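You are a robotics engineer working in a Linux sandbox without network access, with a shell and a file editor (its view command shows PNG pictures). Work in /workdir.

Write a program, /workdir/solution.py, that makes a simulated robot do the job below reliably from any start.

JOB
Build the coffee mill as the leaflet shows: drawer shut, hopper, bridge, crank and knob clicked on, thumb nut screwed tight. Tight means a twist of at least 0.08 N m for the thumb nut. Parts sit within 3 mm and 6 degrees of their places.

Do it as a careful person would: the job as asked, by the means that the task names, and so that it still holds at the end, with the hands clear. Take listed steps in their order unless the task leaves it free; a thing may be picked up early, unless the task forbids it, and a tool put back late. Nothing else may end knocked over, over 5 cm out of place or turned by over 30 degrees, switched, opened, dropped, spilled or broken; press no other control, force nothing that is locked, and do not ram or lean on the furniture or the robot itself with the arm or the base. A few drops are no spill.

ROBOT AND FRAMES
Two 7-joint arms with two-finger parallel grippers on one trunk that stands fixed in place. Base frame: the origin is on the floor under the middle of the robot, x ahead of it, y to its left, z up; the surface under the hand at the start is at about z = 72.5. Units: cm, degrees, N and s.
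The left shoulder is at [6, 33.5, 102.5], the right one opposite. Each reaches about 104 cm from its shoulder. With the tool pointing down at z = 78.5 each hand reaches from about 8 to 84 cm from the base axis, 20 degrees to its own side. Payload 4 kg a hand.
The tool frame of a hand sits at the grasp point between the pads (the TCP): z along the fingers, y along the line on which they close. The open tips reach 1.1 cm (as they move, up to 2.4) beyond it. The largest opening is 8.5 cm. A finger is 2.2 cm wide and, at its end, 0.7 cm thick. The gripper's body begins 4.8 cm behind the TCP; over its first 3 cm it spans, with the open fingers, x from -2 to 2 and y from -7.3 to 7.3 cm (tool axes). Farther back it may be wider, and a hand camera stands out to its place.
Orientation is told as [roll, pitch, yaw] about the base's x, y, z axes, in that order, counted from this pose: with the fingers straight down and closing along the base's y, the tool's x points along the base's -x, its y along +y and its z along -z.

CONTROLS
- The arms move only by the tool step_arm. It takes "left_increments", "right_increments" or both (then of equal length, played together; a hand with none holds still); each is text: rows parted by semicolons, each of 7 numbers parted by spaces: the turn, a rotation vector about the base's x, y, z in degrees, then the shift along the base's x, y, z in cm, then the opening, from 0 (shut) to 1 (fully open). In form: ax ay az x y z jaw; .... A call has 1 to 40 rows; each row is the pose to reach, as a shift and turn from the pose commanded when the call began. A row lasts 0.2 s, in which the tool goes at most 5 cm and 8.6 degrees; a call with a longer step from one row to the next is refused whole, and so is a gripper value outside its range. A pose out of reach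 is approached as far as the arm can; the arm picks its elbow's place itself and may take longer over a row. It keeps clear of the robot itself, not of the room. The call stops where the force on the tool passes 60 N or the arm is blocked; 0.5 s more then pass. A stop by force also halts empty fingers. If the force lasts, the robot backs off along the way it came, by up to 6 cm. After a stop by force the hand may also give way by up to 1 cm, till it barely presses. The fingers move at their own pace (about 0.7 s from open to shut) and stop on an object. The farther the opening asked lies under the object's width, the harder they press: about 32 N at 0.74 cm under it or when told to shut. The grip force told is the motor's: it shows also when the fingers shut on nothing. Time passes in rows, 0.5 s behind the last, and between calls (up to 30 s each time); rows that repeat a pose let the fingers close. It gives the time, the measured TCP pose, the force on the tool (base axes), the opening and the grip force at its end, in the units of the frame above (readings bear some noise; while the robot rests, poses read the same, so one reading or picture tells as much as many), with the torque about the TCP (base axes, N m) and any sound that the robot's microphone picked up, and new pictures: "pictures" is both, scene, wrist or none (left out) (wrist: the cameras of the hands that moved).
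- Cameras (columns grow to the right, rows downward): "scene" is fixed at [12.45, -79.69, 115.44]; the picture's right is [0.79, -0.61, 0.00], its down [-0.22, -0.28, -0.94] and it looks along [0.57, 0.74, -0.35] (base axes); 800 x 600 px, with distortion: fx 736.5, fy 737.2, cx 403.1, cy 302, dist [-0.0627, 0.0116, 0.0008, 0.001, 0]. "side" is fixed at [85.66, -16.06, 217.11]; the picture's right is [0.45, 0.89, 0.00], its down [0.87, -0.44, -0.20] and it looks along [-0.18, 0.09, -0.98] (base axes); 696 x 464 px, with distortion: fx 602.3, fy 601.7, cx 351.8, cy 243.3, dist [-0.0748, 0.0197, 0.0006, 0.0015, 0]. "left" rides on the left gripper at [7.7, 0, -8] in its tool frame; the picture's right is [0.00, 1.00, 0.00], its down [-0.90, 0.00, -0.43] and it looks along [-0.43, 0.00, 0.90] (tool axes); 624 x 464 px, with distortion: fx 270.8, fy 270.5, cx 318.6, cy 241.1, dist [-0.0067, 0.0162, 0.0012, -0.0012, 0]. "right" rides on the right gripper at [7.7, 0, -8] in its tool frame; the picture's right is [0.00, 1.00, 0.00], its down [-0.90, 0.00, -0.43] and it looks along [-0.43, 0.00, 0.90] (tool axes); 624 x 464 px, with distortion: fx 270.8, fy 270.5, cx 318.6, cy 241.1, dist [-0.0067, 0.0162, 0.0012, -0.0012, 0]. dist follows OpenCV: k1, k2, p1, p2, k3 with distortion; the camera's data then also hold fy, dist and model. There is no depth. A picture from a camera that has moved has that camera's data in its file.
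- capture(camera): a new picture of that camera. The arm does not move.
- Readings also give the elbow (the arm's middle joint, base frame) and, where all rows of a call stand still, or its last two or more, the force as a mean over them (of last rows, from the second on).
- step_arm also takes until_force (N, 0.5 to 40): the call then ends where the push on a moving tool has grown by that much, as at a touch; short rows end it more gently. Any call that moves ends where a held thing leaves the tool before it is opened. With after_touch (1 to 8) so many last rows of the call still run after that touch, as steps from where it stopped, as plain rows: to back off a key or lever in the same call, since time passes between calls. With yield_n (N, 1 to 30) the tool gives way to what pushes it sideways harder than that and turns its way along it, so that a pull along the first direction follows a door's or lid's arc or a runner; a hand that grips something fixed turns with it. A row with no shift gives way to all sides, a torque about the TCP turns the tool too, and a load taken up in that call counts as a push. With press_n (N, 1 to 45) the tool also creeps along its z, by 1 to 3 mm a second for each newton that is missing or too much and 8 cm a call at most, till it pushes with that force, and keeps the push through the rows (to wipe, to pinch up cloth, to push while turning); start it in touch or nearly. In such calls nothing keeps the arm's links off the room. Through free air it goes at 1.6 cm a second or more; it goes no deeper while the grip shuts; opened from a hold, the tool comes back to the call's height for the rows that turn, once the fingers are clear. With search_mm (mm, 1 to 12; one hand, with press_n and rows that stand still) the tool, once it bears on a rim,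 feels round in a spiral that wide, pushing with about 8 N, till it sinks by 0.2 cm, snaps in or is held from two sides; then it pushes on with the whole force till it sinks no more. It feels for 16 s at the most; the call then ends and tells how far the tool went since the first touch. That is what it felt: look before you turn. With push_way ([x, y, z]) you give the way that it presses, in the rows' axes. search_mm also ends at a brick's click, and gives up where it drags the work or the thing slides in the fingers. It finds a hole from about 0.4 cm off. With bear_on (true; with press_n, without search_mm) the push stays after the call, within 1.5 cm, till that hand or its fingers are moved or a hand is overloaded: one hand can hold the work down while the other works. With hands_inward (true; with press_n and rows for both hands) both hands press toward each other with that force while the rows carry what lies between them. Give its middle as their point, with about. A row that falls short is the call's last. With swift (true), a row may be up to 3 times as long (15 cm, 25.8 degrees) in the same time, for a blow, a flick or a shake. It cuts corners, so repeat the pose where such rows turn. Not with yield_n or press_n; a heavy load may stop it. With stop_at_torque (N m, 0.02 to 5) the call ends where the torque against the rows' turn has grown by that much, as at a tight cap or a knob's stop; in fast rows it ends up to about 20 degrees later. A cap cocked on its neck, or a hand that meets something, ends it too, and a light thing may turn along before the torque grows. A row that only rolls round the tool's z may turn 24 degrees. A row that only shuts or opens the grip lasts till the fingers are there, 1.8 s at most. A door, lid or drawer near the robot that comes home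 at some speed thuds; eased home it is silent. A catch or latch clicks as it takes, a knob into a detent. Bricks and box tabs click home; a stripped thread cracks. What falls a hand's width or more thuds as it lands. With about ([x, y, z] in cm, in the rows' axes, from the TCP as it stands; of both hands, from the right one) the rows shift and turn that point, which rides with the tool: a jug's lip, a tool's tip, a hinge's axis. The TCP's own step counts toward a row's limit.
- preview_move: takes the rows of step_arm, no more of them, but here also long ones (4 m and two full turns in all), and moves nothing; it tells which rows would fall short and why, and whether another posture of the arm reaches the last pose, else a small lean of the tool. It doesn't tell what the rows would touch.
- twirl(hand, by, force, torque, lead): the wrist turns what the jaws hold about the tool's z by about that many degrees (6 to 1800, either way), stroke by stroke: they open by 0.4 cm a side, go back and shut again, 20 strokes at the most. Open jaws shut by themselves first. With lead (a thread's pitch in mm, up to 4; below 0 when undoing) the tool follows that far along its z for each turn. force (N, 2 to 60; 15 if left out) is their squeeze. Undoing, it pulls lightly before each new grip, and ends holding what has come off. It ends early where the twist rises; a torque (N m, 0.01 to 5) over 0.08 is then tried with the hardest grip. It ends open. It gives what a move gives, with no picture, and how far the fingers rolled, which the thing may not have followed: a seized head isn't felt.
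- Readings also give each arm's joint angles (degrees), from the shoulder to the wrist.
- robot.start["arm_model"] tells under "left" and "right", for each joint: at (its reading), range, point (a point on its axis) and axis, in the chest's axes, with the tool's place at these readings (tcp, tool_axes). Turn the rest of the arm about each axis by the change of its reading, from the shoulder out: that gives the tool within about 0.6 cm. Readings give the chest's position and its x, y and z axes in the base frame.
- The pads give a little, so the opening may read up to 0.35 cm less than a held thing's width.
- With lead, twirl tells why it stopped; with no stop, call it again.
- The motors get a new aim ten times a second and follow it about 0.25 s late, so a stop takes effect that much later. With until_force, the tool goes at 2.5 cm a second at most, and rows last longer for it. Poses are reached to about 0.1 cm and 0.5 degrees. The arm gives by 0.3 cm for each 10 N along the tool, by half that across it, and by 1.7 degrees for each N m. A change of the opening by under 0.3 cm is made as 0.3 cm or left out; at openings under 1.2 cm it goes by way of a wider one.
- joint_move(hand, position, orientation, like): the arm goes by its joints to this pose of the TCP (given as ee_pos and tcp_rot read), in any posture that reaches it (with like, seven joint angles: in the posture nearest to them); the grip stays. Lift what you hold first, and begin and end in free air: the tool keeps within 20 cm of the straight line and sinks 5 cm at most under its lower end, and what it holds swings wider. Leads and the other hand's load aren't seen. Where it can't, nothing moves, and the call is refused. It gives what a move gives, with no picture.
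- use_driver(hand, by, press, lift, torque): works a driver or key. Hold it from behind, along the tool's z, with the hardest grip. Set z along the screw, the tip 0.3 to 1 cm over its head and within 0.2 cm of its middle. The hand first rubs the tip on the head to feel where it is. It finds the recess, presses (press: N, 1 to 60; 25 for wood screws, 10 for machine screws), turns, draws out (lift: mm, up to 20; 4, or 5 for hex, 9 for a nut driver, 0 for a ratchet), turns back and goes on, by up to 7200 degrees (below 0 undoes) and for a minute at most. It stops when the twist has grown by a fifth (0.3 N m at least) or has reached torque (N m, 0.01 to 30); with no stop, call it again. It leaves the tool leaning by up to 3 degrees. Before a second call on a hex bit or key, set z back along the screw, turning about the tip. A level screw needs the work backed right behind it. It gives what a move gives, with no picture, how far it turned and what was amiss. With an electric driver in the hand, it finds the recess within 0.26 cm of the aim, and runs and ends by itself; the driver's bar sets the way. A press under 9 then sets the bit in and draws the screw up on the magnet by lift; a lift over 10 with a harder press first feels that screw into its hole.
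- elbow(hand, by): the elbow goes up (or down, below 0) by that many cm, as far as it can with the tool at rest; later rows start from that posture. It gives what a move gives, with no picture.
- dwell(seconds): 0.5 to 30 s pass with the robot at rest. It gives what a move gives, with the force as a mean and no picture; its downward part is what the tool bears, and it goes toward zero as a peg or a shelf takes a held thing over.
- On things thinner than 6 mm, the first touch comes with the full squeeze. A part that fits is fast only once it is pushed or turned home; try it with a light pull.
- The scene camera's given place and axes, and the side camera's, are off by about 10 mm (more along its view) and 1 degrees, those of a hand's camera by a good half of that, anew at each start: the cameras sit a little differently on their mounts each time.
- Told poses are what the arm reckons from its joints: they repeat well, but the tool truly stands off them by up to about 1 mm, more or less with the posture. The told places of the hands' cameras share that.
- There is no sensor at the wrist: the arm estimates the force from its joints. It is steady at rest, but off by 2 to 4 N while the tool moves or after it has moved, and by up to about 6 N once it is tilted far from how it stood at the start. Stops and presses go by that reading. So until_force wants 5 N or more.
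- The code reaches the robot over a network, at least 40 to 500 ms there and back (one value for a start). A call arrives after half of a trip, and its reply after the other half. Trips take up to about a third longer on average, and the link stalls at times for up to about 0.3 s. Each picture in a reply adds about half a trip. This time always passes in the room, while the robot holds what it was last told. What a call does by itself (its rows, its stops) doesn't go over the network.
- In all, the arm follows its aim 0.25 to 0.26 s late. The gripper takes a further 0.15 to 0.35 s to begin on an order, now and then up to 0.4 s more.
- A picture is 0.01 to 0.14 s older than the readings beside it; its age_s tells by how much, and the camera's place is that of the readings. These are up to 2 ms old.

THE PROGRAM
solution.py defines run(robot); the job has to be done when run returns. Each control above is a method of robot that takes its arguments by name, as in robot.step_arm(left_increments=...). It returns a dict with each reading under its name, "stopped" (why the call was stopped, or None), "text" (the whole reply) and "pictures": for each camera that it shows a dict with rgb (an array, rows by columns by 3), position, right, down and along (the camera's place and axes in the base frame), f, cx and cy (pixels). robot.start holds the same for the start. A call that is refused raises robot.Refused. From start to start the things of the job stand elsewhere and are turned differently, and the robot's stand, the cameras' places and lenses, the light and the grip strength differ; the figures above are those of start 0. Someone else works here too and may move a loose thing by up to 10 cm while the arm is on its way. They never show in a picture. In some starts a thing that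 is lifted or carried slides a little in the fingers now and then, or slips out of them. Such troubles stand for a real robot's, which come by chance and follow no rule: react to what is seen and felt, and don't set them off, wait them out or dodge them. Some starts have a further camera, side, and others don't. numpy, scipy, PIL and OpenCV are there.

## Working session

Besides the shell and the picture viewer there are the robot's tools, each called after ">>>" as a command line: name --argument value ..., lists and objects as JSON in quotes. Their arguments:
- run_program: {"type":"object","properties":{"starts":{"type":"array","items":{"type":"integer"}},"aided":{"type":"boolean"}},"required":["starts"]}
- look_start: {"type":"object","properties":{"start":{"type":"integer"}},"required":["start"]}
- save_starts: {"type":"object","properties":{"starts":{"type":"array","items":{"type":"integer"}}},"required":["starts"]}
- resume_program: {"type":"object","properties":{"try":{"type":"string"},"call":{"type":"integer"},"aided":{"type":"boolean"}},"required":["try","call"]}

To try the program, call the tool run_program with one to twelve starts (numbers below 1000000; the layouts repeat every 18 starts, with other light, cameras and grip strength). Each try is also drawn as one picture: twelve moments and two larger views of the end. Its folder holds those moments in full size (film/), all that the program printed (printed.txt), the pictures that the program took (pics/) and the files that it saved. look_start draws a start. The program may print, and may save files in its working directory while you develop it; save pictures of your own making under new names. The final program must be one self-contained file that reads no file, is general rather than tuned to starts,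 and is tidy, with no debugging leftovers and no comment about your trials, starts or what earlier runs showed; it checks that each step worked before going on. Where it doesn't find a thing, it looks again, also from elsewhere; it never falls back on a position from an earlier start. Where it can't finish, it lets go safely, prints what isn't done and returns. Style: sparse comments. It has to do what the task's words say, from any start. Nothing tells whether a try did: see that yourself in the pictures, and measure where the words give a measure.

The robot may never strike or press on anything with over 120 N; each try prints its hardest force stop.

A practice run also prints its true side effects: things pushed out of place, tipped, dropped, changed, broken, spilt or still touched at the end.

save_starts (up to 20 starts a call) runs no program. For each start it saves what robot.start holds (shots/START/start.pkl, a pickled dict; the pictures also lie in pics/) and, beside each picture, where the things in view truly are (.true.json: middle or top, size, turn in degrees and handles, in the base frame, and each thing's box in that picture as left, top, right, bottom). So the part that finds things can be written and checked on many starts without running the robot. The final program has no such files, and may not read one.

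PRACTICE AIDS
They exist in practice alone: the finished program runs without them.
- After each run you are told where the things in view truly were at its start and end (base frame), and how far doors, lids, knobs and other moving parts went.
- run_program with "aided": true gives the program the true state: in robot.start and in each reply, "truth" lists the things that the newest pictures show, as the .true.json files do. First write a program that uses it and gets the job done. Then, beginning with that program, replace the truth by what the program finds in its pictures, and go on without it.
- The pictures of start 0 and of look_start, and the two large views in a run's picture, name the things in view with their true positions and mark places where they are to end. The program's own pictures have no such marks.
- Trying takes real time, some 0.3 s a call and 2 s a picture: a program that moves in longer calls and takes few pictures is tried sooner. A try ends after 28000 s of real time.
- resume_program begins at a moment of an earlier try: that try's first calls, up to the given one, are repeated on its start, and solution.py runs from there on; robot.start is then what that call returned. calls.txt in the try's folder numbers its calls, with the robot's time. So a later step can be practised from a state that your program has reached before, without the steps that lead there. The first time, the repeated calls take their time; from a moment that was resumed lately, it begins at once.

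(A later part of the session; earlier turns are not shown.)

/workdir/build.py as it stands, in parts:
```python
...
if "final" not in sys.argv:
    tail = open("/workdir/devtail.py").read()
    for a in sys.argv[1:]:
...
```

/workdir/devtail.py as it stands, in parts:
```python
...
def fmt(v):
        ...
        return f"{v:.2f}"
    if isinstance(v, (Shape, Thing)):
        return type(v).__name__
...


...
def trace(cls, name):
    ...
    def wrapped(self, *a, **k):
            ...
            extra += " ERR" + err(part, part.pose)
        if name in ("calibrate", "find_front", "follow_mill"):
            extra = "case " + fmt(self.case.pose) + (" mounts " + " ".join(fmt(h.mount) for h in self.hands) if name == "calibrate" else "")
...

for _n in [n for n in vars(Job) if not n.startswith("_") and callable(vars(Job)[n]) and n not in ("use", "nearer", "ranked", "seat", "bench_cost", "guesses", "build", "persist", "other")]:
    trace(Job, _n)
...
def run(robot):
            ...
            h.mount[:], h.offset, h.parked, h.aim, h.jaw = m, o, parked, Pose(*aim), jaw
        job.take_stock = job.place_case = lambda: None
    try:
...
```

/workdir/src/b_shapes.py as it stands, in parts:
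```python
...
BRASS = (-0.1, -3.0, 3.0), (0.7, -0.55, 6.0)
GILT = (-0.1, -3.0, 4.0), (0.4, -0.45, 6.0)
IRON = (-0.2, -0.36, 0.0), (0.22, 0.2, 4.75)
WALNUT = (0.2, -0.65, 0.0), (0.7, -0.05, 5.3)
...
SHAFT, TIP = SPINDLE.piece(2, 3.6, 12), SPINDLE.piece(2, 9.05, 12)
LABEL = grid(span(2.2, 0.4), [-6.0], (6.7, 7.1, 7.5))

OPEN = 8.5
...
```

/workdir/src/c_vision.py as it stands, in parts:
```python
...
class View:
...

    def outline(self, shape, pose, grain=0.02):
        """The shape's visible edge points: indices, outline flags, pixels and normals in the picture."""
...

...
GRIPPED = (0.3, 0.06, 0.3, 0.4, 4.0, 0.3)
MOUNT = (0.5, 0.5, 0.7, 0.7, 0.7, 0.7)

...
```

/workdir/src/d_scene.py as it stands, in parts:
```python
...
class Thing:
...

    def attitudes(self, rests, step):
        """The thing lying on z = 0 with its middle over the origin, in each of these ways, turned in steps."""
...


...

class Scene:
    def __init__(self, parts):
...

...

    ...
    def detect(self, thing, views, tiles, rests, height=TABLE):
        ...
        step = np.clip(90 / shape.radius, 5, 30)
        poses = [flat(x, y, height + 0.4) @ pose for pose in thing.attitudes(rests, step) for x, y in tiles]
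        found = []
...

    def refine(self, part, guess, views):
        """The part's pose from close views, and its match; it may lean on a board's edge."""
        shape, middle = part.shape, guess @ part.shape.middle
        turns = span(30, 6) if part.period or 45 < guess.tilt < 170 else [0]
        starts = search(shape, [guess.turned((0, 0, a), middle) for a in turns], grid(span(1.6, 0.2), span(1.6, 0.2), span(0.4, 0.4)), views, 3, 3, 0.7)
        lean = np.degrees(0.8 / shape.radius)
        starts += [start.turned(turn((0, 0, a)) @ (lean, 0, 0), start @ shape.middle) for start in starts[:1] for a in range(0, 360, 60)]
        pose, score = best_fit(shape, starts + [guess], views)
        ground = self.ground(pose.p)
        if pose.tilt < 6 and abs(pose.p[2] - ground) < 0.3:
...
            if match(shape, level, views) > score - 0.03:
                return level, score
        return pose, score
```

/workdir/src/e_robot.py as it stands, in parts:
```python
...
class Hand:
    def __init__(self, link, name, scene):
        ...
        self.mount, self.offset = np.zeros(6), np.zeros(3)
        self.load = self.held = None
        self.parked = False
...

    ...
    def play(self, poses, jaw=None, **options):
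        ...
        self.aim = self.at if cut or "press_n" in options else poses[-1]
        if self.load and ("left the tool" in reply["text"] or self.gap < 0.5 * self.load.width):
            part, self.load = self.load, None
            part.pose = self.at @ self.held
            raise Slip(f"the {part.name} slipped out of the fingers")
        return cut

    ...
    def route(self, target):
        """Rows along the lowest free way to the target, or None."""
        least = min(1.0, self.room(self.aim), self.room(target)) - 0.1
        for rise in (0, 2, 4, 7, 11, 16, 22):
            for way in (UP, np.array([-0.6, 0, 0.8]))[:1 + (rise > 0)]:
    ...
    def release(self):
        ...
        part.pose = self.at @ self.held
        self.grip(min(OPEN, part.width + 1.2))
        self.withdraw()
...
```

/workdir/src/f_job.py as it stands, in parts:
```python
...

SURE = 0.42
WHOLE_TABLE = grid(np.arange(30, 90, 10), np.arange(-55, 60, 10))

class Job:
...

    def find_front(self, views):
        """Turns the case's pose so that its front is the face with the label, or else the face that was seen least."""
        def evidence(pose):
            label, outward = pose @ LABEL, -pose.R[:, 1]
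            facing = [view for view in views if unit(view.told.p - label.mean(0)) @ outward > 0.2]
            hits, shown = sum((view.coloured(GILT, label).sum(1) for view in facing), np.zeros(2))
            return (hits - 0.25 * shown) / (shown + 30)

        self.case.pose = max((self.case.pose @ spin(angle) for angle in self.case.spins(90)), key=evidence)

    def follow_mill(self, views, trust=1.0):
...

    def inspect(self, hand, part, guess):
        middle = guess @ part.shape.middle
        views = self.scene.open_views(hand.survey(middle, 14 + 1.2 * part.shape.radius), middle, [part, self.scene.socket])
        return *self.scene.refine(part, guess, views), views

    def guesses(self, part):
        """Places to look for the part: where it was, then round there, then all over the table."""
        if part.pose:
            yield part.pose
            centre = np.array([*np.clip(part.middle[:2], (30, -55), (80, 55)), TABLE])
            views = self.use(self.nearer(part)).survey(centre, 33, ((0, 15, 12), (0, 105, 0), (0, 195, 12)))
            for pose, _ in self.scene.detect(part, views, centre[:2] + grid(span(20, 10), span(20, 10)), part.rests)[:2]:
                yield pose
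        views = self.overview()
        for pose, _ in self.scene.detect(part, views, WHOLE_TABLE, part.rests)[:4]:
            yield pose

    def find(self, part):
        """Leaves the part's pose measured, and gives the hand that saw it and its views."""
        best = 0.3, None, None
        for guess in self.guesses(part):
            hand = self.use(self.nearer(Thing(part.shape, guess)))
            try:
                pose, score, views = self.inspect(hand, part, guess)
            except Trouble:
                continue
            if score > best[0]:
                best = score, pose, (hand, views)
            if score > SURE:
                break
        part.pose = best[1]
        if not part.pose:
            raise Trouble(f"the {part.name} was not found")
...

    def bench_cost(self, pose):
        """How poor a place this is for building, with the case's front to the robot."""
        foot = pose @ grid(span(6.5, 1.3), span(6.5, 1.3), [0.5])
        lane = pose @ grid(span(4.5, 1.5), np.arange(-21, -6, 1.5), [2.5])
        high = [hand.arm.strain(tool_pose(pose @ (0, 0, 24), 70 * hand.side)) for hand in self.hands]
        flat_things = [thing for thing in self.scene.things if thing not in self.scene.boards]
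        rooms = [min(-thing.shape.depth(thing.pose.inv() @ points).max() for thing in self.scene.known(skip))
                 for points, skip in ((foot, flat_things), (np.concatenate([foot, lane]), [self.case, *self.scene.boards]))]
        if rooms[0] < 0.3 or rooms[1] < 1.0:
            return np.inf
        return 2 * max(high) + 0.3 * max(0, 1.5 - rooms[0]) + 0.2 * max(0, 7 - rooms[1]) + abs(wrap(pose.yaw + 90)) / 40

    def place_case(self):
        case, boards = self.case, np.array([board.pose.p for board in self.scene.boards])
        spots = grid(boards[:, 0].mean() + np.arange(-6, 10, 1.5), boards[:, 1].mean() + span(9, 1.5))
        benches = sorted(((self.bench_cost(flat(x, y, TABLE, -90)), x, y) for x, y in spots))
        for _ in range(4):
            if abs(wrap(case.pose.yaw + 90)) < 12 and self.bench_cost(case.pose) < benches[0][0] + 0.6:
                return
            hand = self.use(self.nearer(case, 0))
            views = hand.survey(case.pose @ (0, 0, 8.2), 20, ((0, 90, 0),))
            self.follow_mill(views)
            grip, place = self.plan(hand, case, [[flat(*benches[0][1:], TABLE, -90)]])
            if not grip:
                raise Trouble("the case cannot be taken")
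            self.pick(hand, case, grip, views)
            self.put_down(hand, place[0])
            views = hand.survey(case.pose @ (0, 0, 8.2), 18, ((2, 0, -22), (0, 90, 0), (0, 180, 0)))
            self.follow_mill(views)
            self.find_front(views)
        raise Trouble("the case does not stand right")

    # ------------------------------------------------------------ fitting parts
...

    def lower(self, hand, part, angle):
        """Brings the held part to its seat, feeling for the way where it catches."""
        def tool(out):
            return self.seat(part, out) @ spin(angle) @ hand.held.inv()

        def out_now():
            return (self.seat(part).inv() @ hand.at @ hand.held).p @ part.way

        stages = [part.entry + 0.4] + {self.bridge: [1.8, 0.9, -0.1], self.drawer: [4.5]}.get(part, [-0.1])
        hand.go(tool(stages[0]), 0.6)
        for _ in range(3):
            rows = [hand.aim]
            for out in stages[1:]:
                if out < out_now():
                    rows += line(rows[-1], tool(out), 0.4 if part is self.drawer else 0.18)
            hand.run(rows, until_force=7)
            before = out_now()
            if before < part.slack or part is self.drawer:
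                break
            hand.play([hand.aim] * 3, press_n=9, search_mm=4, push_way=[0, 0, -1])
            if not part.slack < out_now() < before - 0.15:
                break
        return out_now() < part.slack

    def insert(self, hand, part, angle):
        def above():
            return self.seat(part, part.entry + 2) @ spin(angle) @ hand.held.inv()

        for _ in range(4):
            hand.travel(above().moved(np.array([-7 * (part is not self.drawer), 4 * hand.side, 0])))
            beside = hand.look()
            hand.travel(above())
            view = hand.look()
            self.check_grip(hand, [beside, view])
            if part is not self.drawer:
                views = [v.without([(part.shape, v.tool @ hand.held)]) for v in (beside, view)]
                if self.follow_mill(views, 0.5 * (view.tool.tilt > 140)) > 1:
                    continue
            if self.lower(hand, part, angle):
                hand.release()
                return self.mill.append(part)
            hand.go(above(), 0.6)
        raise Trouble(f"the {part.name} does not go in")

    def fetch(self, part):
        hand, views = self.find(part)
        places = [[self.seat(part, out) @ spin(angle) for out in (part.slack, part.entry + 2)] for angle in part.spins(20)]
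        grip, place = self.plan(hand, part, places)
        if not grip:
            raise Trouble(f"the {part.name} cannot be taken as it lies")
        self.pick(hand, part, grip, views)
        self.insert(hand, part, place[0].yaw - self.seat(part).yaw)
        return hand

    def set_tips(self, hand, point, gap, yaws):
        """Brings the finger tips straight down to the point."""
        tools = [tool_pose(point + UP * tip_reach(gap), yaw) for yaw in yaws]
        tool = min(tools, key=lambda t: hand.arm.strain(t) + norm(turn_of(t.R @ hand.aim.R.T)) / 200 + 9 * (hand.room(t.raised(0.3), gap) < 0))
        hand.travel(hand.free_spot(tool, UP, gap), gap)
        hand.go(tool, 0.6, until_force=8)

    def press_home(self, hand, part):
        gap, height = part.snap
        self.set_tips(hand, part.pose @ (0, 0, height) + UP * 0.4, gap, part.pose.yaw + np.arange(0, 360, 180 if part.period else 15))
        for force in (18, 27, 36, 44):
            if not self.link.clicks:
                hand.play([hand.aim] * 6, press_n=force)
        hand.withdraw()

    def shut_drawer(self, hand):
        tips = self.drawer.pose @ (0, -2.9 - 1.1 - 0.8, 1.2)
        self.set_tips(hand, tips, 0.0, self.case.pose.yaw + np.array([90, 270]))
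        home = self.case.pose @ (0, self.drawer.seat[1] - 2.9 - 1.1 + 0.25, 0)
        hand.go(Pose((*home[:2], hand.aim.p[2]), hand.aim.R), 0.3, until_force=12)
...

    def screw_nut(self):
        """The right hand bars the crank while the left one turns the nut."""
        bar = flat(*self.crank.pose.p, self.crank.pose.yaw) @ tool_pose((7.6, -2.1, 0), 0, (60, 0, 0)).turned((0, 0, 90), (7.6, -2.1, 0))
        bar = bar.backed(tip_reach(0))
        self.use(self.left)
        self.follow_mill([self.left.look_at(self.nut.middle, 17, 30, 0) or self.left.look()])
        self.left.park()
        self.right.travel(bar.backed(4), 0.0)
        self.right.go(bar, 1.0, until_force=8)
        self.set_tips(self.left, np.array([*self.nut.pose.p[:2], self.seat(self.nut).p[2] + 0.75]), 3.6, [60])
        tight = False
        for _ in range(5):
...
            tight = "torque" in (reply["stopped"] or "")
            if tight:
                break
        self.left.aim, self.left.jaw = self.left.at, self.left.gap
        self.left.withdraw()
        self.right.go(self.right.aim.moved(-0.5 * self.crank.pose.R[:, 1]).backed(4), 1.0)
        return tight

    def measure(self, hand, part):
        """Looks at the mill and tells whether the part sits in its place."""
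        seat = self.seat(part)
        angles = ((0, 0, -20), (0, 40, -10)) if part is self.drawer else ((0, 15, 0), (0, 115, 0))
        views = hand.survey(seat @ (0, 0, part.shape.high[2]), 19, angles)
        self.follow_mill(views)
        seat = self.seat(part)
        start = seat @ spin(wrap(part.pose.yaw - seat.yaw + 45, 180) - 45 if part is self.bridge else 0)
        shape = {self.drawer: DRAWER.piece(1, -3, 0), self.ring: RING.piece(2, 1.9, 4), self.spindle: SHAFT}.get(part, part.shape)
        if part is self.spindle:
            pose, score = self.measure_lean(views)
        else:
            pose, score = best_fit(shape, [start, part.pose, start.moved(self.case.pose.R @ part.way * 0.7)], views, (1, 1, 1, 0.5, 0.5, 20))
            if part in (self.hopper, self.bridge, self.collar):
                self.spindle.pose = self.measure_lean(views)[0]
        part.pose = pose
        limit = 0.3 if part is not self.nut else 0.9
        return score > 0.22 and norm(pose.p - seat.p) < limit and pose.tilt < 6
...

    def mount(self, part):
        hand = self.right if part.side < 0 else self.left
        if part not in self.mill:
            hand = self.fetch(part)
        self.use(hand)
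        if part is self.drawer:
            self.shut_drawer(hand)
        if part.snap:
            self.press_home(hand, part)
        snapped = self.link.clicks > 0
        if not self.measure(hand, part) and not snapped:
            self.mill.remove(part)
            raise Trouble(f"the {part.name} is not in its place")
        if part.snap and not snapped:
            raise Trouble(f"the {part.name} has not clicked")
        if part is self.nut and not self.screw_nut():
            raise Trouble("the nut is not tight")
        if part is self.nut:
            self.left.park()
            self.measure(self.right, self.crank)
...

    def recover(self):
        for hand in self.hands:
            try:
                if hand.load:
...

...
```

```bash
cd /workdir && cat > t.py <<'EOF'
from dev import *
import json
st=pickle.load(open('shots/0/start.pkl','rb'))
arms=[Arm(st['arm_model'][n],Pose(st['chest position'],np.array(st['chest axes']).T)) for n in ('left','right')]
for x in range(50,80,4): print(x,[[round(a.strain(tool_pose((x,y,TABLE+24),70*s)),2) for a,s in zip(arms,(1,-1))] for y in (-10,0,10)])
for s in range(18):
    T={}
    for f in glob.glob(f'shots/{s}/pics/*.true.json'):
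        d=json.load(open(f)); d=d if isinstance(d,list) else d.get('things',d)
        for t in d: T[t['name']]=t
    g=lambda n:(T[n]['centre'][:2],T[n]['yaw']) if n in T else None
    print(s,g('cream prep board'),g('green prep board'),g('coffee mill case'),g('coffee mill leaflet'))
EOF
OMP_NUM_THREADS=1 python t.py
```

```text
50 [[np.float64(0.51), np.float64(0.21)], [np.float64(0.34), np.float64(0.34)], [np.float64(0.21), np.float64(0.51)]]
54 [[np.float64(0.57), np.float64(0.2)], [np.float64(0.36), np.float64(0.36)], [np.float64(0.2), np.float64(0.57)]]
58 [[np.float64(1.15), np.float64(0.24)], [np.float64(0.41), np.float64(0.41)], [np.float64(0.24), np.float64(0.98)]]
62 [[inf, np.float64(0.31)], [np.float64(0.51), np.float64(0.51)], [np.float64(0.31), inf]]
66 [[inf, np.float64(0.42)], [np.float64(1.74), np.float64(1.71)], [np.float64(0.43), inf]]
70 [[inf, np.float64(1.36)], [inf, inf], [np.float64(1.39), inf]]
74 [[inf, inf], [inf, inf], [inf, inf]]
78 [[inf, inf], [inf, inf], [inf, inf]]
0 ([62.9, 22.9], -91.0) ([61.5, -29.9], -104.0) ([58.5, -5.7], 171.0) None
1 ([64.1, 24.3], -88.0) ([65.1, -32.1], -91.0) ([58.3, -4.9], 82.0) None
2 ([62.7, 32.3], -92.0) ([63.7, -23.0], -84.0) ([65.9, 9.2], 107.0) None
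3 ([54.3, 10.7], -90.0) ([56.4, -36.5], -81.0) ([53.4, -11.1], -176.0) None
4 ([52.9, 14.3], -86.0) ([46.2, -34.2], -88.0) ([55.7, -8.6], -97.0) ([82.5, -8.3], -96.0)
5 ([54.1, 33.8], -93.0) ([51.2, -21.9], -92.0) ([56.8, 5.4], 89.0) None
6 ([61.8, 28.0], -85.0) ([60.8, -28.6], -98.0) ([65.2, 0.3], -21.0) None
7 ([63.0, 27.8], -93.0) ([62.5, -29.6], -85.0) ([69.5, -4.1], -105.0) None
8 ([53.6, 23.8], -92.0) ([51.4, -31.0], -96.0) ([53.8, -2.9], -168.0) ([83.9, 7.4], -92.0)
9 ([61.2, 16.2], -103.0) ([59.7, -31.5], -77.0) ([56.7, -8.1], 13.0) None
10 ([51.6, 17.1], -92.0) ([53.0, -34.9], -87.0) ([53.5, -10.7], 120.0) None
11 ([58.8, 24.4], -89.0) ([56.6, -29.7], -97.0) ([63.2, -2.6], 44.0) None
12 ([49.0, 35.6], -88.0) ([51.9, -12.6], -99.0) ([60.9, 13.0], 88.0) None
13 ([46.7, 28.2], -86.0) ([45.9, -23.2], -86.0) ([54.4, 0.1], 22.0) ([82.5, -8.3], -93.0)
14 ([51.2, 24.9], -89.0) ([55.2, -28.1], -89.0) ([61.5, 3.4], -165.0) None
15 ([62.5, 37.5], -90.0) ([62.4, -20.0], -85.0) ([73.5, 16.2], -179.0) None
16 ([46.9, 32.2], -87.0) ([48.3, -19.9], -93.0) ([57.5, 10.3], 160.0) None
17 ([48.4, 30.9], -90.0) ([47.2, -20.3], -89.0) ([52.8, 2.9], -130.0) ([82.0, 14.6], -95.0)
```

```bash
cd /workdir && python - <<'EOF'
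from ed import *
import re
sub('b',"""LABEL = grid(span(2.2, 0.4), [-6.0], (6.7, 7.1, 7.5))
""","""LABEL, BESIDE_LABEL = (grid(across, [-6.0], (6.7, 7.1, 7.5)) for across in (span(2.2, 0.4), (-5.2, -4.6, -4, -3.4, 3.4, 4, 4.6, 5.2)))
""")
sub('b',"GILT = (-0.1, -3.0, 4.0), (0.4, -0.45, 6.0)\n","")
sub('c','''    def outline(self, shape''','''    def tint_at(self, points):
        cells = self.cells(points)
        shown = self.clear[cells] > 0
        return np.median(self.tint[cells][shown], 0) if shown.mean() > 0.5 else np.full(3, np.nan)

    def outline(self, shape''')
p='/workdir/src/d_scene.py'; s=open(p).read()
a=s.index('    def attitudes(self'); b=s.index('class Scene:')
s=s[:a]+'''    def lying(self, rest):
        """The thing, turned like that, on z = 0 with its middle over the origin."""
        R = turn(rest)
        return Pose(-R @ self.shape.middle * (1, 1, 0) - UP * (self.shape.points @ R[2]).min(), R)

    def attitudes(self, rest, step):
        pose = self.lying(rest)
        return [spin(angle) @ pose for angle in np.arange(0, max(self.period, 1) if abs(pose.R[2, 2]) > 0.99 else 360, step)]


@dataclass
class Hold:
    point: tuple                       # between the pads
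    width: float
    depths: tuple                      # how far the finger tips may reach past that point
    stance: tuple = (0, 0, 0)          # the hand's turn from pointing down and closing along y
    pitch: float = 0.0                 # the best lean about the closing line
    spread: float = 1.8                # how much wider the fingers open
    drop: float = 0.0                  # how high above its seat the part has to be let go

    @property
    def opening(self):
        return min(OPEN, self.width + self.spread)


@dataclass(eq=False)
class Part(Thing):
    name: str = ""
    side: int = 0                      # the half of the table that is searched first
    holds: tuple = ()                  # the usual one first
    seat: tuple = (0, 0, 0)            # its place, in the case's frame
    way: tuple = (0, 0, 1)             # the direction that it comes from
    entry: float = 0.0                 # how far from its seat it is free of the mill
    slack: float = 0.45                # how far from its seat it may rest before it is pushed or turned home
    snap: tuple = None                 # the gap and the height of the finger tips that press it home
    last: np.ndarray = None            # where it was before it got lost

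    def grips(self):
        """Costs, holds and tool poses in the part's frame."""
        for rank, hold in enumerate(self.holds):
            flips = (0, 180) if self.period == 360 or norm(hold.point[:2]) else (0,)
            for angle, flip, pitch, depth in grid(self.spins(15), flips, np.arange(-165, 181, 15), hold.depths):
                R = turn(hold.stance) @ turn((0, 0, flip)) @ turn((0, pitch, 0)) @ TOOL_DOWN
                cost = 3 * rank + abs(pitch - hold.pitch) / 15 + 3 * (hold.depths[0] - depth) + max(0, -pitch) / 40
                yield cost, hold, spin(angle) @ Pose(hold.point, R).backed(tip_reach(hold.width) - depth)


def make_parts():
    upright, sideways, upturned, flanks = (0, 0, 0), (0, 90, 0), (180, 0, 0), ((90, 0, 0), (-90, 0, 0))
    low = (0.5, 0.3, 0.1, -0.1)
    return [
        Part(CASE, name="case", period=90, holds=[Hold((0, -4.05, 7.3), 4.0, (0.8,), spread=2.2)]),
        Part(DRAWER, name="drawer", side=1, period=360, seat=(0, -5.36, 1.2), way=(0, -1, 0), entry=9.4, slack=4.9,
             holds=[Hold((0, 1.6, 2.0), 7.4, (0.8,), stance=(0, 0, 90))]),
        Part(RING, name="ring", side=1, period=0, rests=(upright, sideways, upturned), seat=(0, 0, 6.2), entry=2.0, slack=0.3,
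             holds=[Hold((0, 0, 2.6), 4.06, (0.5, 0.2)), Hold((0, 0, 1.0), 4.06, (0.8, 0.5), pitch=135, drop=1.6)]),
        Part(SPINDLE, name="spindle", side=1, period=0, rests=(upright, (0, 96, 0)), seat=(0, 0, 5.4), entry=3.8, slack=0.3,
             holds=[Hold((0, 0, 8.0), 0.98, (1.0, 0.4, 0.1))]),
        Part(HOPPER, name="hopper", side=-1, period=0, rests=(upright, (0, 66, 0), upturned), seat=(0, 0, 8.2), entry=8.4, snap=(7.9, 4.0),
             holds=[Hold((0, -4.2, 3.6), 0.4, (0.8,), stance=(5.5, 0, 0)), Hold((0, 0, 0.1), 5.96, (0.6, 0.3), pitch=135)]),
        Part(BRIDGE, name="bridge", side=1, period=180, rests=(upright, flanks[0], upturned), seat=(0, 0, 11.45), entry=5.1, snap=(1.5, 2.08),
             holds=[Hold((0, 0, 1.4), 2.14, (0.85, 0.5))] + [Hold((2.8, 0, 0.97), 0.42, (0.4, 0.2), stance, drop=2.2) for stance in flanks]),
        Part(COLLAR, name="collar", side=-1, period=0, rests=(upright, sideways), seat=(0, 0, 13.55), entry=3.0, slack=0.35,
             holds=[Hold((0, 0, 0.5), 2.9, (0.3, 0.1, -0.1, -0.3))]),
        Part(CRANK, name="crank", side=-1, period=360, rests=(upright, *flanks, upturned), seat=(0, 0, 14.35), entry=2.2, snap=(1.1, 1.17),
             holds=[Hold((0, 0, 0.7), 1.92, low)] + [Hold((4.2, 0, 0.59), 0.42, (0.4, 0.2), stance, drop=0.4) for stance in flanks]),
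        Part(NUT, name="nut", side=-1, period=0, rests=(upright, sideways, (0, 140, 0)), seat=(0, 0, 15.65), entry=0.95, slack=0.85,
             holds=[Hold((0, 0, 0.7), 2.34, low)]),
        Part(KNOB, name="knob", side=-1, period=0, rests=((0, 78, 0), upright), seat=(7.7, 0, 15.4), entry=1.2, snap=(0.0, 3.5),
             holds=[Hold((0, 0, 2.3), 2.68, (0.9, 0.6, 0.3), pitch=60)]),
    ]


'''+s[b:]
open(p,'w').write(s)
method('d','room','''
    def clearance(self, points, skip=()):
        """How far each point is from the nearest thing, up to a few cm."""
        room = np.full(len(points), 8.0)
        for thing in self.known(skip):
            local = thing.pose.inv() @ points
            near = (np.abs(local - thing.shape.middle) < thing.shape.high - thing.shape.middle + 8).all(1)
            if near.any():
                room[near] = np.minimum(room[near], -thing.shape.depth(local[near]) - (0 if thing in self.boards else 0.1))
        return room

    def room(self, points, skip=()):
        return np.minimum(points[:, 2] - TABLE, self.clearance(points, skip))

    def free_ground(self, part):
        """A spot on a board near the part, with as much room as there is."""
        spots = np.concatenate([board.pose @ grid(span(4, 2), span(8, 2), [0.8]) for board in self.boards])
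        return spots[np.argmax(self.clearance(spots + UP, [part, *self.boards]) - 0.1 * norm(spots - part.middle))]
''')
sub('d',"for pose in thing.attitudes(rests, step) for x, y in tiles]","for rest in rests for pose in thing.attitudes(rest, step) for x, y in tiles]")
method('d','refine','''
    def refine(self, part, guess, views):
        """The part's pose from close views, and its match; it may lean on a board's edge."""
        shape, middle = part.shape, guess @ part.shape.middle
        turns = span(30, 6) if part.period or 45 < guess.tilt < 170 else [0]
        starts = search(shape, [guess.turned((0, 0, a), middle) for a in turns], grid(span(1.6, 0.2), span(1.6, 0.2), span(0.4, 0.4)), views, 3, 3, 0.7)
        lean = np.degrees(0.8 / shape.radius)
        starts += [start.turned(turn((0, 0, a)) @ (lean, 0, 0), start @ shape.middle) for start in starts[:1] for a in range(0, 360, 60)]
        pose, score = best_fit(shape, starts + [guess], views)
        ground = self.ground(pose.p)
        if pose.tilt < 6 and abs(pose.p[2] - ground) < 0.3:
            level = fit(shape, flat(*pose.p[:2], ground, pose.yaw), views, LEVEL, (3, 2, 1.5))
            if match(shape, level, views) > score - 0.03:
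                return level, score
        return pose, score

    def other_rests(self, part, pose, views):
        """The best fits of the part at that place in each of the ways it can lie."""
        middle = pose @ part.shape.middle
        spot = flat(*middle[:2], self.ground(middle))
        for rest in part.rests:
            poses = [spot @ attitude for attitude in part.attitudes(rest, 10)]
            for start in search(part.shape, poses, grid(span(1.2, 0.3), span(1.2, 0.3), [0]), views, 3, 2, part.shape.radius):
                yield self.refine(part, start, views)
''')

sub('e',"self.load = self.held = None","self.load = self.hold = self.held = None")
sub('e','''self.gap < 0.5 * self.load.width):
            part, self.load = self.load, None
            part.pose = self.at @ self.held
''','''self.gap < 0.5 * self.hold.width):
            part, self.load = self.load, None
            part.pose, part.last = None, self.at @ self.held @ part.shape.middle
''')
sub('e',"self.grip(min(OPEN, part.width + 1.2))","self.grip(min(OPEN, self.hold.width + 1.2))")
sub('e','''        least = min(1.0, self.room(self.aim), self.room(target)) - 0.1
        for rise in (0, 2, 4, 7, 11, 16, 22):''','''        least = min(1.0, self.room(self.aim), self.room(target)) - 0.1
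        for rise in (0, 2, 4, 7, 11, 16, 22) if self.room(target) > -0.2 else ():''')

sub('f',"SURE = 0.42\n","SURE = 0.45\n")
method('f','use','''
    def other(self, hand):
        return self.right if hand is self.left else self.left

    def use(self, hand):
        self.other(hand).park()
        return hand
''')
method('f','nearer','''
    def nearer(self, point):
        return self.left if point[1] > self.case.pose.p[1] / 2 else self.right
''')
method('f','find_front','''
    def find_front(self, views):
        """Turns the case's pose so that its front is the face with the brass label, or else a face that was not seen."""
        def evidence(pose):
            facing = [view for view in views if unit(view.told.p - pose @ LABEL.mean(0)) @ pose.R[:, 1] < -0.2]
            contrasts = np.array([(view.tint_at(pose @ LABEL) - view.tint_at(pose @ BESIDE_LABEL)) @ (0, -1, 1) for view in facing])
            return np.nansum(np.minimum(contrasts, 0.8) - 0.25) / (len(facing) + 1)

        self.case.pose = max((self.case.pose @ spin(angle) for angle in self.case.spins(90)), key=evidence)
''')
method('f','inspect','''
    def inspect(self, hand, part, guess):
        middle = guess @ part.shape.middle
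        views = self.scene.open_views(hand.survey(middle, 14 + 1.2 * part.shape.radius), middle, [part, self.scene.socket])
        fits = [self.scene.refine(part, guess, views)]
        if guess is not part.pose or fits[0][1] < SURE:
            fits += self.scene.other_rests(part, fits[0][0], views)
        return max(fits, key=lambda found: found[1])
''')
method('f','guesses','''
    def guesses(self, part):
        """Places to look for the part: where it was, then round there, then all over the table."""
        if part.pose:
            part.last = part.middle
            yield part.pose
        if part.last is not None:
            centre = np.array([*np.clip(part.last[:2], (30, -55), (80, 55)), TABLE])
            views = self.use(self.nearer(centre)).survey(centre, 33, ((0, 15, 12), (0, 105, 0), (0, 195, 12)))
            for pose, _ in self.scene.detect(part, views, centre[:2] + grid(span(20, 10), span(20, 10)), part.rests)[:2]:
                yield pose
        views = self.overview()
        for pose, _ in self.scene.detect(part, views, WHOLE_TABLE, part.rests)[:4]:
            yield pose
''')
method('f','find','''
    def find(self, part):
        best = None, 0.3
        for guess in self.guesses(part):
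            try:
                found = self.inspect(self.use(self.nearer(guess @ part.shape.middle)), part, guess)
            except Trouble:
                continue
            best = max(best, found, key=lambda item: item[1])
            if best[1] > SURE:
                break
        part.pose = best[0]
        if not part.pose:
            raise Trouble(f"the {part.name} was not found")
''')
method('f','plan','''
    def place_for(self, hand, part, hold, grip, places):
        """The easiest of the places for that grip, with its cost. A place is a cost and the part's poses on the way there."""
        best = np.inf, None
        for cost, poses in self.ranked(places):
            tools = [pose @ grip for pose in poses]
            if cost < best[0] and all(hand.room(tool, gap, [part]) > 0 for tool in tools for gap in (hold.width, min(OPEN, hold.width + 1.2))):
                cost += hand.arm.strain(*tools) + 0.3 * self.scene.exposure(tools[0] @ hand_points(hold.width)[0])
                best = min(best, (cost + self.boldness * self.chance.random(), poses[0]), key=lambda option: option[0])
        return best

    def plan(self, hand, part, places):
        """The easiest hold, grip and place that work together, or None."""
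        best = np.inf, None
        grips = [(cost + (180 - tilt) / 30, hold, grip) for cost, hold, grip in part.grips() if (tilt := (part.pose @ grip).tilt) > 85]
        for cost, hold, grip in self.ranked(grips):
            tool = part.pose @ grip
            if cost > best[0] - 1.2:
                break
            if hand.room(tool, hold.width, [part]) <= 0 or any(hand.room(tool.backed(d), hold.opening) <= 0 for d in (0, 1, 2, 4, 6)):
                continue
            cost += hand.arm.strain(tool, tool.backed(5)) + 0.3 * self.scene.exposure(tool @ hand_points(hold.opening)[0])
            cost += 2 * max(0, 0.6 - hand.room(tool.backed(1), hold.opening, [part]))
            if cost < best[0] - 0.4:
                extra, place = self.place_for(hand, part, hold, grip, places(part, hold, grip))
                best = min(best, (cost + extra, (hand, part, hold, grip, place)), key=lambda option: option[0])
        return best[1]

    def seat_places(self, part, hold, grip):
        outs = hold.drop + part.slack, part.entry + 1.5
        return [(hold.drop, [self.seat(part, out) @ spin(angle) for out in outs]) for angle in part.spins(20)]

    def rest_places(self, part, hold, grip):
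        """On a free spot, as nearly upright as the grip allows."""
        spot, lean = Pose(self.scene.free_ground(part)), unit(swing(grip.R[:, 2], -UP))
        return [(tilt / 5, [spot @ spin(angle) @ part.lying(lean * tilt)]) for tilt, angle in grid(np.arange(0, 106, 15), np.arange(0, 360, 30))]
''')
method('f','pick','''
    def pick(self, hand, part, hold, grip):
        tool = part.pose @ grip
        self.use(hand).travel(hand.free_spot(tool, -tool.R[:, 2], hold.opening, 5), hold.opening)
        views = self.scene.open_views([hand.look()], part.middle, [part, self.scene.socket])
        again = fit(part.shape, part.pose, views, LEVEL)
        if match(part.shape, again, views) < 0.2 or norm(again @ part.shape.middle - part.middle) > 0.6:
            raise Trouble(f"the {part.name} has moved")
        hand.run(line(hand.aim, tool.backed(1), 1.2) + line(tool.backed(1), tool, 0.35), until_force=8)
        if norm(hand.at.p - tool.p) > 0.35:
            raise Trouble(f"the fingers met something on the way to the {part.name}")
        hand.grip(0)
        if abs(hand.gap - hold.width) > min(0.45, 0.7 * hold.width):
            raise Trouble(f"the fingers did not get hold of the {part.name}")
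        hand.load, hand.hold, hand.held = part, hold, grip.inv()
        hand.withdraw(UP, 0.7)
''')
method('f','bench_cost','''
    def bench_cost(self, pose):
        """How poor a place this is for building, with the case's front to the robot."""
        scene, boards = self.scene, self.scene.boards
        foot = pose @ grid(span(6.5, 1.3), span(6.5, 1.3), [0.5])
        lane = pose @ grid(span(4.5, 1.5), np.arange(-20, -6, 1.5), [2.5])
        from_boards = scene.clearance(foot, [thing for thing in scene.things if thing not in boards]).min()
        from_parts = scene.clearance(np.concatenate([foot, lane]), [self.case, *boards]).min()
        if from_boards < 0.3 or from_parts < 1.0:
            return np.inf
        strain = max(hand.arm.strain(tool_pose(pose @ (0, 0, 23), 70 * hand.side)) for hand in self.hands)
        astray = max(0, abs(pose.p[0] - np.mean([board.pose.p[0] for board in boards]) - 2) - 3)
        return 2 * strain + 0.25 * astray + 0.3 * max(0, 1.5 - from_boards) + 0.2 * max(0, 7 - from_parts) + abs(wrap(pose.yaw + 90)) / 40
''')
method('f','place_case','''
    def place_case(self):
        case, centre = self.case, np.mean([board.pose.p for board in self.scene.boards], 0)
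        spots = [flat(x, y, TABLE, -90) for x, y in centre[:2] + grid(np.arange(-7.5, 10, 1.5), span(9, 1.5))]
        bench = min(spots, key=self.bench_cost)
        for _ in range(4):
            hand = self.use(self.left if case.pose.p[1] > 0 else self.right)
            views = hand.survey(case.pose @ (0, 0, 8.2), 18, ((2, 0, -22), (0, 90, 0), (0, 180, 0)))
            self.follow_mill(views)
            if abs(wrap(case.pose.yaw + 90)) < 12:
                self.find_front(views)
            if abs(wrap(case.pose.yaw + 90)) < 12 and self.bench_cost(case.pose) <= self.bench_cost(bench) + 0.6:
                return
            plan = self.plan(hand, case, lambda *_: [(0, [bench])]) or self.plan(self.other(hand), case, lambda *_: [(0, [bench])])
            if not plan:
                raise Trouble("the case cannot be taken")
            self.pick(*plan[:4])
            self.put_down(plan[0], bench)
        raise Trouble("the case does not stand right")
''')
method('f','lower','''
    def lower(self, hand, part, angle):
        """Brings the held part to its seat, feeling for the way where it catches."""
        def tool(out):
            return self.seat(part, out) @ spin(angle) @ hand.held.inv()

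        def out_now():
            return (self.seat(part).inv() @ hand.at @ hand.held).p @ part.way

        end = 4.5 if part is self.drawer else hand.hold.drop - 0.15
        enough = part.slack + hand.hold.drop + 0.4 * (part is self.ring)
        hand.go(tool(part.entry + 0.4), 0.6)
        for _ in range(3):
            rows = [hand.aim]
            for out in [1.8, 0.9, end] if part is self.bridge else [end]:
                if end <= out < out_now():
                    rows += line(rows[-1], tool(out), 0.4 if part is self.drawer else 0.2)
            hand.run(rows, until_force=7)
            before = out_now()
            if before < enough or part in (self.drawer, self.knob):
                break
            hand.play([hand.aim] * 3, press_n=9, search_mm=4, push_way=[0, 0, -1])
            if not enough < out_now() < before - 0.15:
                break
        return out_now() < enough
''')
method('f','insert','''
    def insert(self, hand, part, angle):
        def above():
            return self.seat(part, part.entry + 1.5) @ spin(angle) @ hand.held.inv()

        for _ in range(4):
            hand.travel(hand.free_spot(above().moved(np.array([0, 9 * hand.side, 0])), UP, hand.gap, 0))
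            views = [hand.look()]
            hand.travel(above())
            views.append(hand.look())
            self.check_grip(hand, views)
            views = [view.without([(part.shape, view.tool @ hand.held)]) for view in views]
            if self.follow_mill(views, 0.5 * (part is not self.drawer and hand.at.tilt > 140)) > 1:
                continue
            if self.lower(hand, part, angle):
                hand.release()
                return self.mill.append(part)
            hand.go(above(), 0.6)
        raise Trouble(f"the {part.name} does not go in")
''')
method('f','fetch','''
    def fetch(self, part):
        """Puts the part on the mill; one that lies badly is first set down in a better way."""
        for _ in range(4):
            self.find(part)
            hands = self.nearer(part.middle), self.other(self.nearer(part.middle))
            plans = ((self.plan(hand, part, places), places) for places in (self.seat_places, self.rest_places) for hand in hands)
            plan, places = next((item for item in plans if item[0]), (None, None))
            if not plan:
                break
            hand, *_, place = plan
            self.pick(*plan[:4])
            if places == self.seat_places:
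                self.insert(hand, part, place.yaw - self.seat(part).yaw)
                return hand
            self.put_down(hand, place)
            part.pose, part.last = None, part.middle
        raise Trouble(f"the {part.name} cannot be taken as it lies")
''')
method('f','press_home','''
    def press_home(self, hand, part):
        gap, height = part.snap
        self.set_tips(hand, part.pose @ (0, 0, height) + UP * 0.4, gap, part.pose.yaw + np.arange(0, 360, 180 if part.period else 15))
        for force in (18, 28, 38):
            if not self.link.clicks:
                hand.play([hand.aim] * 7, press_n=force)
        hand.withdraw()
        if not self.link.clicks:
            self.mill.remove(part)
            raise Trouble(f"the {part.name} has not clicked")
''')
method('f','screw_nut','''
    def screw_nut(self):
        """The right hand bars the crank while the left one turns the nut."""
        self.measure(self.use(self.left), self.crank)
        self.left.park()
        bar = (flat(*self.crank.pose.p, self.crank.pose.yaw) @ spin(90) @ tool_pose((-2.1, -7.6, 0), 0, (60, 0, 0))).backed(tip_reach(0))
        self.right.travel(bar.backed(4), 0.0)
        self.right.go(bar, 1.0, until_force=8)
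        self.set_tips(self.left, np.array([*self.nut.pose.p[:2], self.seat(self.nut).p[2] + 0.7]), 3.6, [60])
        for _ in range(5):
            reply = self.left.read(self.link("twirl", hand="left", by=720, force=15, torque=0.15, lead=1.0))
            tight = "torque" in (reply["stopped"] or "")
            if tight:
                break
        self.left.aim, self.left.jaw = self.left.at, self.left.gap
        self.left.withdraw()
        self.right.go(self.right.aim.moved(-0.5 * self.crank.pose.R[:, 1]).backed(4), 1.0)
        if not tight:
            raise Trouble("the nut is not tight")
''')
method('f','measure','''
    def measure(self, hand, part):
        """Looks at the mill and tells how far the part is from its seat; infinite if it is not there."""
        angles = ((0, 0, -20), (0, 40, -10)) if part is self.drawer else ((0, 15, 0), (0, 115, 0))
        views = hand.survey(self.seat(part) @ (0, 0, part.shape.high[2]), 19, angles)
        self.follow_mill(views)
        if part in (self.spindle, self.hopper, self.bridge, self.collar):
            self.spindle.pose, score = self.measure_lean(views)
        if part is not self.spindle:
            shape = {self.drawer: DRAWER.piece(1, -3, 0), self.ring: RING.piece(2, 1.9, 4)}.get(part, part.shape)
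            views = [view.without([(LID, self.case.pose)] * (part is self.drawer)) for view in views]
            seat, outs = self.seat(part), np.outer(np.arange(0, part.slack + 0.3, 0.1), self.case.pose.R @ part.way)
            starts = search(shape, [seat @ spin(a) for a in {self.crank: span(180, 2), self.bridge: span(20, 2)}.get(part, [0])], outs, views, 2, 3, 0.3)
            part.pose, score = best_fit(shape, starts + [seat], views, SLIDING if part is self.drawer else SEATED)
        askew = part.pose.tilt > 10 or part is self.bridge and abs(wrap(part.pose.yaw - self.case.pose.yaw, 180)) > 6
        return norm(part.pose.p - self.seat(part).p) if score > 0.28 and not askew else np.inf
''')
method('f','mount','''
    def mount(self, part):
        hand = self.use(self.fetch(part) if part not in self.mill else self.left if part.side > 0 else self.right)
        if self.measure(hand, part) > part.slack + 0.1 and not self.link.clicks:
            self.mill.remove(part)
            raise Trouble(f"the {part.name} is not in its place")
        if part is self.drawer:
            self.shut_drawer(hand)
        elif part is self.nut:
            self.screw_nut()
        elif part.snap and not self.link.clicks:
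            self.press_home(hand, part)
        else:
            return
        if self.measure(self.use(hand), part) > 0.25 and not part.snap:
            raise Trouble(f"the {part.name} is not home")
        if part is self.nut:
            self.measure(hand, self.crank)
''')
method('f','recover','''
    def recover(self):
        for hand in self.hands:
            part = hand.load
            if part:
                place = part.pose
                if part.middle[2] > TABLE + 7.5:
                    place = self.place_for(hand, part, hand.hold, hand.held.inv(), self.rest_places(part, hand.hold, hand.held.inv()))[1] or place
                self.put_down(hand, place)
            elif not hand.parked and hand.room(hand.aim) < 1.0:
                hand.grip(min(OPEN, hand.gap + 1.5))
                hand.withdraw()
''')
method('f','persist','''
    def persist(self, step, *args, tries=7):
        for attempt in range(tries):
            self.boldness = 0.4 * attempt
            try:
                self.recover()
                step(*args)
                return True
            except Trouble as trouble:
                print(f"Trouble: {trouble}.")
        return False
''')
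sub('c',"MOUNT = (0.5,","SEATED = (1.0, 1.0, 1.0, 0.5, 0.5, 20.0)\nSLIDING = (1.0, 1.0, 1e-5, 1e-4, 1e-4, 0.2)\nMOUNT = (0.5,")
sub('devtail.py','"persist", "other")','"persist", "other", "place_for", "seat_places", "rest_places")')
sub('devtail.py','''    if isinstance(v, (Shape, Thing)):''','''    if isinstance(v, Hold):
        return f"H{v.width}"
    if callable(v):
        return v.__name__
    if isinstance(v, (Shape, Thing)):''')
EOF
cat > t.py <<'EOF'
from dev import *
import types
st=pickle.load(open('shots/0/start.pkl','rb'))
class R: start=st; Refused=RuntimeError
job=Job(R)
S=state(29)
for th,p in zip(job.scene.things,S['poses']): th.pose=p and Pose(*p)
for part in job.parts[1:]:
    hand=job.nearer(part.middle); t=time.time()
    plan=job.plan(hand,part,job.seat_places)
    print(part.name,hand.name,plan and (plan[2].width,pf(plan[3]),pf(part.pose@plan[3]),pf(plan[4]@plan[3])),round(time.time()-t,1))
    keep=part.pose
    for rest in part.rests:
      for a in (0,120):
        part.pose=flat(*keep.p[:2],73.3,a)@part.lying(rest); t=time.time()
        for places in (job.seat_places,job.rest_places):
            plan=job.plan(hand,part,places)
            if plan: break
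        print('    ',rest,a,places.__name__,plan and (plan[2].width,'grip',round(180-plan[3].tilt),'pick',round(180-(part.pose@plan[3]).tilt),'place',round(180-(plan[4]@plan[3]).tilt),'tilt',round(plan[4].tilt)),round(time.time()-t,1))
    part.pose=job.seat(part); job.mill.append(part)
EOF
OMP_NUM_THREADS=1 python t.py
```

```text
drawer left (7.4, '<0.00 1.60 2.70 y0.0 t180.0>', '<43.53 18.78 75.93 y-51.9 t179.4>', '<43.79 -4.04 76.38 y53.7 t179.8>') 0.0
     (0, 0, 0) 0 seat_places (7.4, 'grip', 0, 'pick', 0, 'place', 0, 'tilt', 0) 0.0
     (0, 0, 0) 120 seat_places (7.4, 'grip', 0, 'pick', 0, 'place', 0, 'tilt', 0) 0.0
ring left (4.06, '<0.00 0.00 4.34 y0.0 t180.0>', '<48.41 34.20 77.36 y-159.6 t179.4>', '<52.44 -3.92 83.33 y-176.3 t179.8>') 0.2
     (0, 0, 0) 0 seat_places (4.06, 'grip', 0, 'pick', 0, 'place', 0, 'tilt', 0) 0.2
     (0, 0, 0) 120 seat_places (4.06, 'grip', 0, 'pick', 0, 'place', 0, 'tilt', 0) 0.2
     (0, 90, 0) 0 rest_places (4.06, 'grip', 60, 'pick', 30, 'place', 60, 'tilt', 0) 6.8
     (0, 90, 0) 120 seat_places (4.06, 'grip', 30, 'pick', 60, 'place', 30, 'tilt', 0) 2.6
     (180, 0, 0) 0 rest_places (4.06, 'grip', 135, 'pick', 45, 'place', 60, 'tilt', 75) 35.7
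     (180, 0, 0) 120 rest_places (4.06, 'grip', 135, 'pick', 45, 'place', 60, 'tilt', 75) 36.1
spindle left (0.98, '<0.00 0.00 9.42 y0.0 t180.0>', '<68.86 19.07 82.81 y84.3 t179.2>', '<52.43 -3.91 87.61 y-176.3 t179.8>') 0.2
     (0, 0, 0) 0 seat_places (0.98, 'grip', 0, 'pick', 0, 'place', 0, 'tilt', 0) 0.2
     (0, 0, 0) 120 seat_places (0.98, 'grip', 0, 'pick', 0, 'place', 0, 'tilt', 0) 0.2
     (0, 96, 0) 0 rest_places None 2.0
     (0, 96, 0) 120 rest_places None 2.1
hopper right (0.4, '<-3.77 -2.18 5.20 y120.0 t174.5>', '<61.22 -23.62 78.65 y120.4 t175.6>', '<49.13 -6.75 86.34 y126.0 t174.5>') 0.2
     (0, 0, 0) 0 seat_places (0.4, 'grip', 5, 'pick', 5, 'place', 5, 'tilt', 0) 0.2
     (0, 0, 0) 120 seat_places (0.4, 'grip', 5, 'pick', 5, 'place', 5, 'tilt', 0) 0.3
     (0, 66, 0) 0 rest_places (5.96, 'grip', 90, 'pick', 28, 'place', 60, 'tilt', 30) 13.5
     (0, 66, 0) 120 seat_places (0.4, 'grip', 16, 'pick', 50, 'place', 16, 'tilt', 0) 0.4
     (180, 0, 0) 0 rest_places (5.96, 'grip', 135, 'pick', 45, 'place', 60, 'tilt', 75) 37.4
     (180, 0, 0) 120 rest_places (5.96, 'grip', 135, 'pick', 45, 'place', 60, 'tilt', 75) 36.6
bridge left (2.14, '<0.00 0.00 2.95 y0.0 t180.0>', '<59.36 26.96 76.13 y-177.7 t179.0>', '<52.43 -3.91 87.34 y143.7 t179.8>') 0.0
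     (0, 0, 0) 0 seat_places (2.14, 'grip', 0, 'pick', 0, 'place', 0, 'tilt', 0) 0.0
     (0, 0, 0) 120 seat_places (2.14, 'grip', 0, 'pick', 0, 'place', 0, 'tilt', 0) 0.0
     (90, 0, 0) 0 seat_places (0.42, 'grip', 90, 'pick', 15, 'place', 90, 'tilt', 0) 0.5
     (90, 0, 0) 120 seat_places (0.42, 'grip', 90, 'pick', 15, 'place', 90, 'tilt', 0) 0.5
     (180, 0, 0) 0 rest_places (2.14, 'grip', 180, 'pick', 0, 'place', 75, 'tilt', 105) 1.1
     (180, 0, 0) 120 rest_places (2.14, 'grip', 180, 'pick', 0, 'place', 75, 'tilt', 105) 1.1
collar right (2.9, '<0.00 0.00 2.76 y0.0 t180.0>', '<42.09 -35.02 75.90 y149.4 t178.8>', '<52.43 -3.91 89.15 y90.0 t180.0>') 1.0
     (0, 0, 0) 0 seat_places (2.9, 'grip', 0, 'pick', 0, 'place', 0, 'tilt', 0) 0.2
     (0, 0, 0) 120 seat_places (2.9, 'grip', 0, 'pick', 0, 'place', 0, 'tilt', 0) 0.6
     (0, 90, 0) 0 seat_places (2.9, 'grip', 45, 'pick', 45, 'place', 45, 'tilt', 0) 0.4
     (0, 90, 0) 120 seat_places (2.9, 'grip', 75, 'pick', 15, 'place', 75, 'tilt', 0) 0.7
crank right (1.92, '<0.00 0.00 3.01 y0.0 t180.0>', '<73.90 -31.52 75.66 y-142.3 t175.4>', '<52.43 -3.91 90.30 y0.0 t180.0>') 0.0
     (0, 0, 0) 0 seat_places (1.92, 'grip', 0, 'pick', 0, 'place', 0, 'tilt', 0) 0.1
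     (0, 0, 0) 120 seat_places (1.92, 'grip', 0, 'pick', 0, 'place', 0, 'tilt', 0) 0.0
     (90, 0, 0) 0 rest_places (0.42, 'grip', 90, 'pick', 15, 'place', 45, 'tilt', 45) 3.9
     (90, 0, 0) 120 seat_places (0.42, 'grip', 90, 'pick', 60, 'place', 90, 'tilt', 0) 0.7
     (-90, 0, 0) 0 rest_places (0.42, 'grip', 90, 'pick', 15, 'place', 45, 'tilt', 45) 3.0
     (-90, 0, 0) 120 rest_places (0.42, 'grip', 90, 'pick', 15, 'place', 45, 'tilt', 45) 3.7
     (180, 0, 0) 0 rest_places (1.92, 'grip', 135, 'pick', 45, 'place', 90, 'tilt', 45) 5.3
     (180, 0, 0) 120 rest_places (1.92, 'grip', 135, 'pick', 45, 'place', 60, 'tilt', 75) 5.8
nut right (2.34, '<0.00 0.00 2.79 y0.0 t180.0>', '<49.07 -20.87 75.90 y-120.8 t179.0>', '<52.43 -3.91 91.78 y180.0 t180.0>') 0.3
     (0, 0, 0) 0 seat_places (2.34, 'grip', 0, 'pick', 0, 'place', 0, 'tilt', 0) 0.2
     (0, 0, 0) 120 seat_places (2.34, 'grip', 0, 'pick', 0, 'place', 0, 'tilt', 0) 0.6
     (0, 90, 0) 0 seat_places (2.34, 'grip', 60, 'pick', 30, 'place', 60, 'tilt', 0) 0.6
     (0, 90, 0) 120 seat_places (2.34, 'grip', 75, 'pick', 15, 'place', 75, 'tilt', 0) 1.1
     (0, 140, 0) 0 seat_places (2.34, 'grip', 105, 'pick', 35, 'place', 105, 'tilt', 0) 2.4
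     (0, 140, 0) 120 seat_places (2.34, 'grip', 105, 'pick', 37, 'place', 105, 'tilt', 0) 2.6
knob right (2.68, '<-1.27 0.00 3.04 y180.0 t120.0>', '<49.23 -29.07 75.95 y170.5 t163.1>', '<52.96 -12.80 91.40 y-69.4 t120.0>') 0.2
     (0, 78, 0) 0 seat_places (2.68, 'grip', 60, 'pick', 18, 'place', 60, 'tilt', 0) 0.2
     (0, 78, 0) 120 seat_places (2.68, 'grip', 60, 'pick', 18, 'place', 60, 'tilt', 0) 0.2
     (0, 0, 0) 0 seat_places (2.68, 'grip', 60, 'pick', 60, 'place', 60, 'tilt', 0) 0.7
     (0, 0, 0) 120 seat_places (2.68, 'grip', 60, 'pick', 60, 'place', 60, 'tilt', 0) 0.6
```

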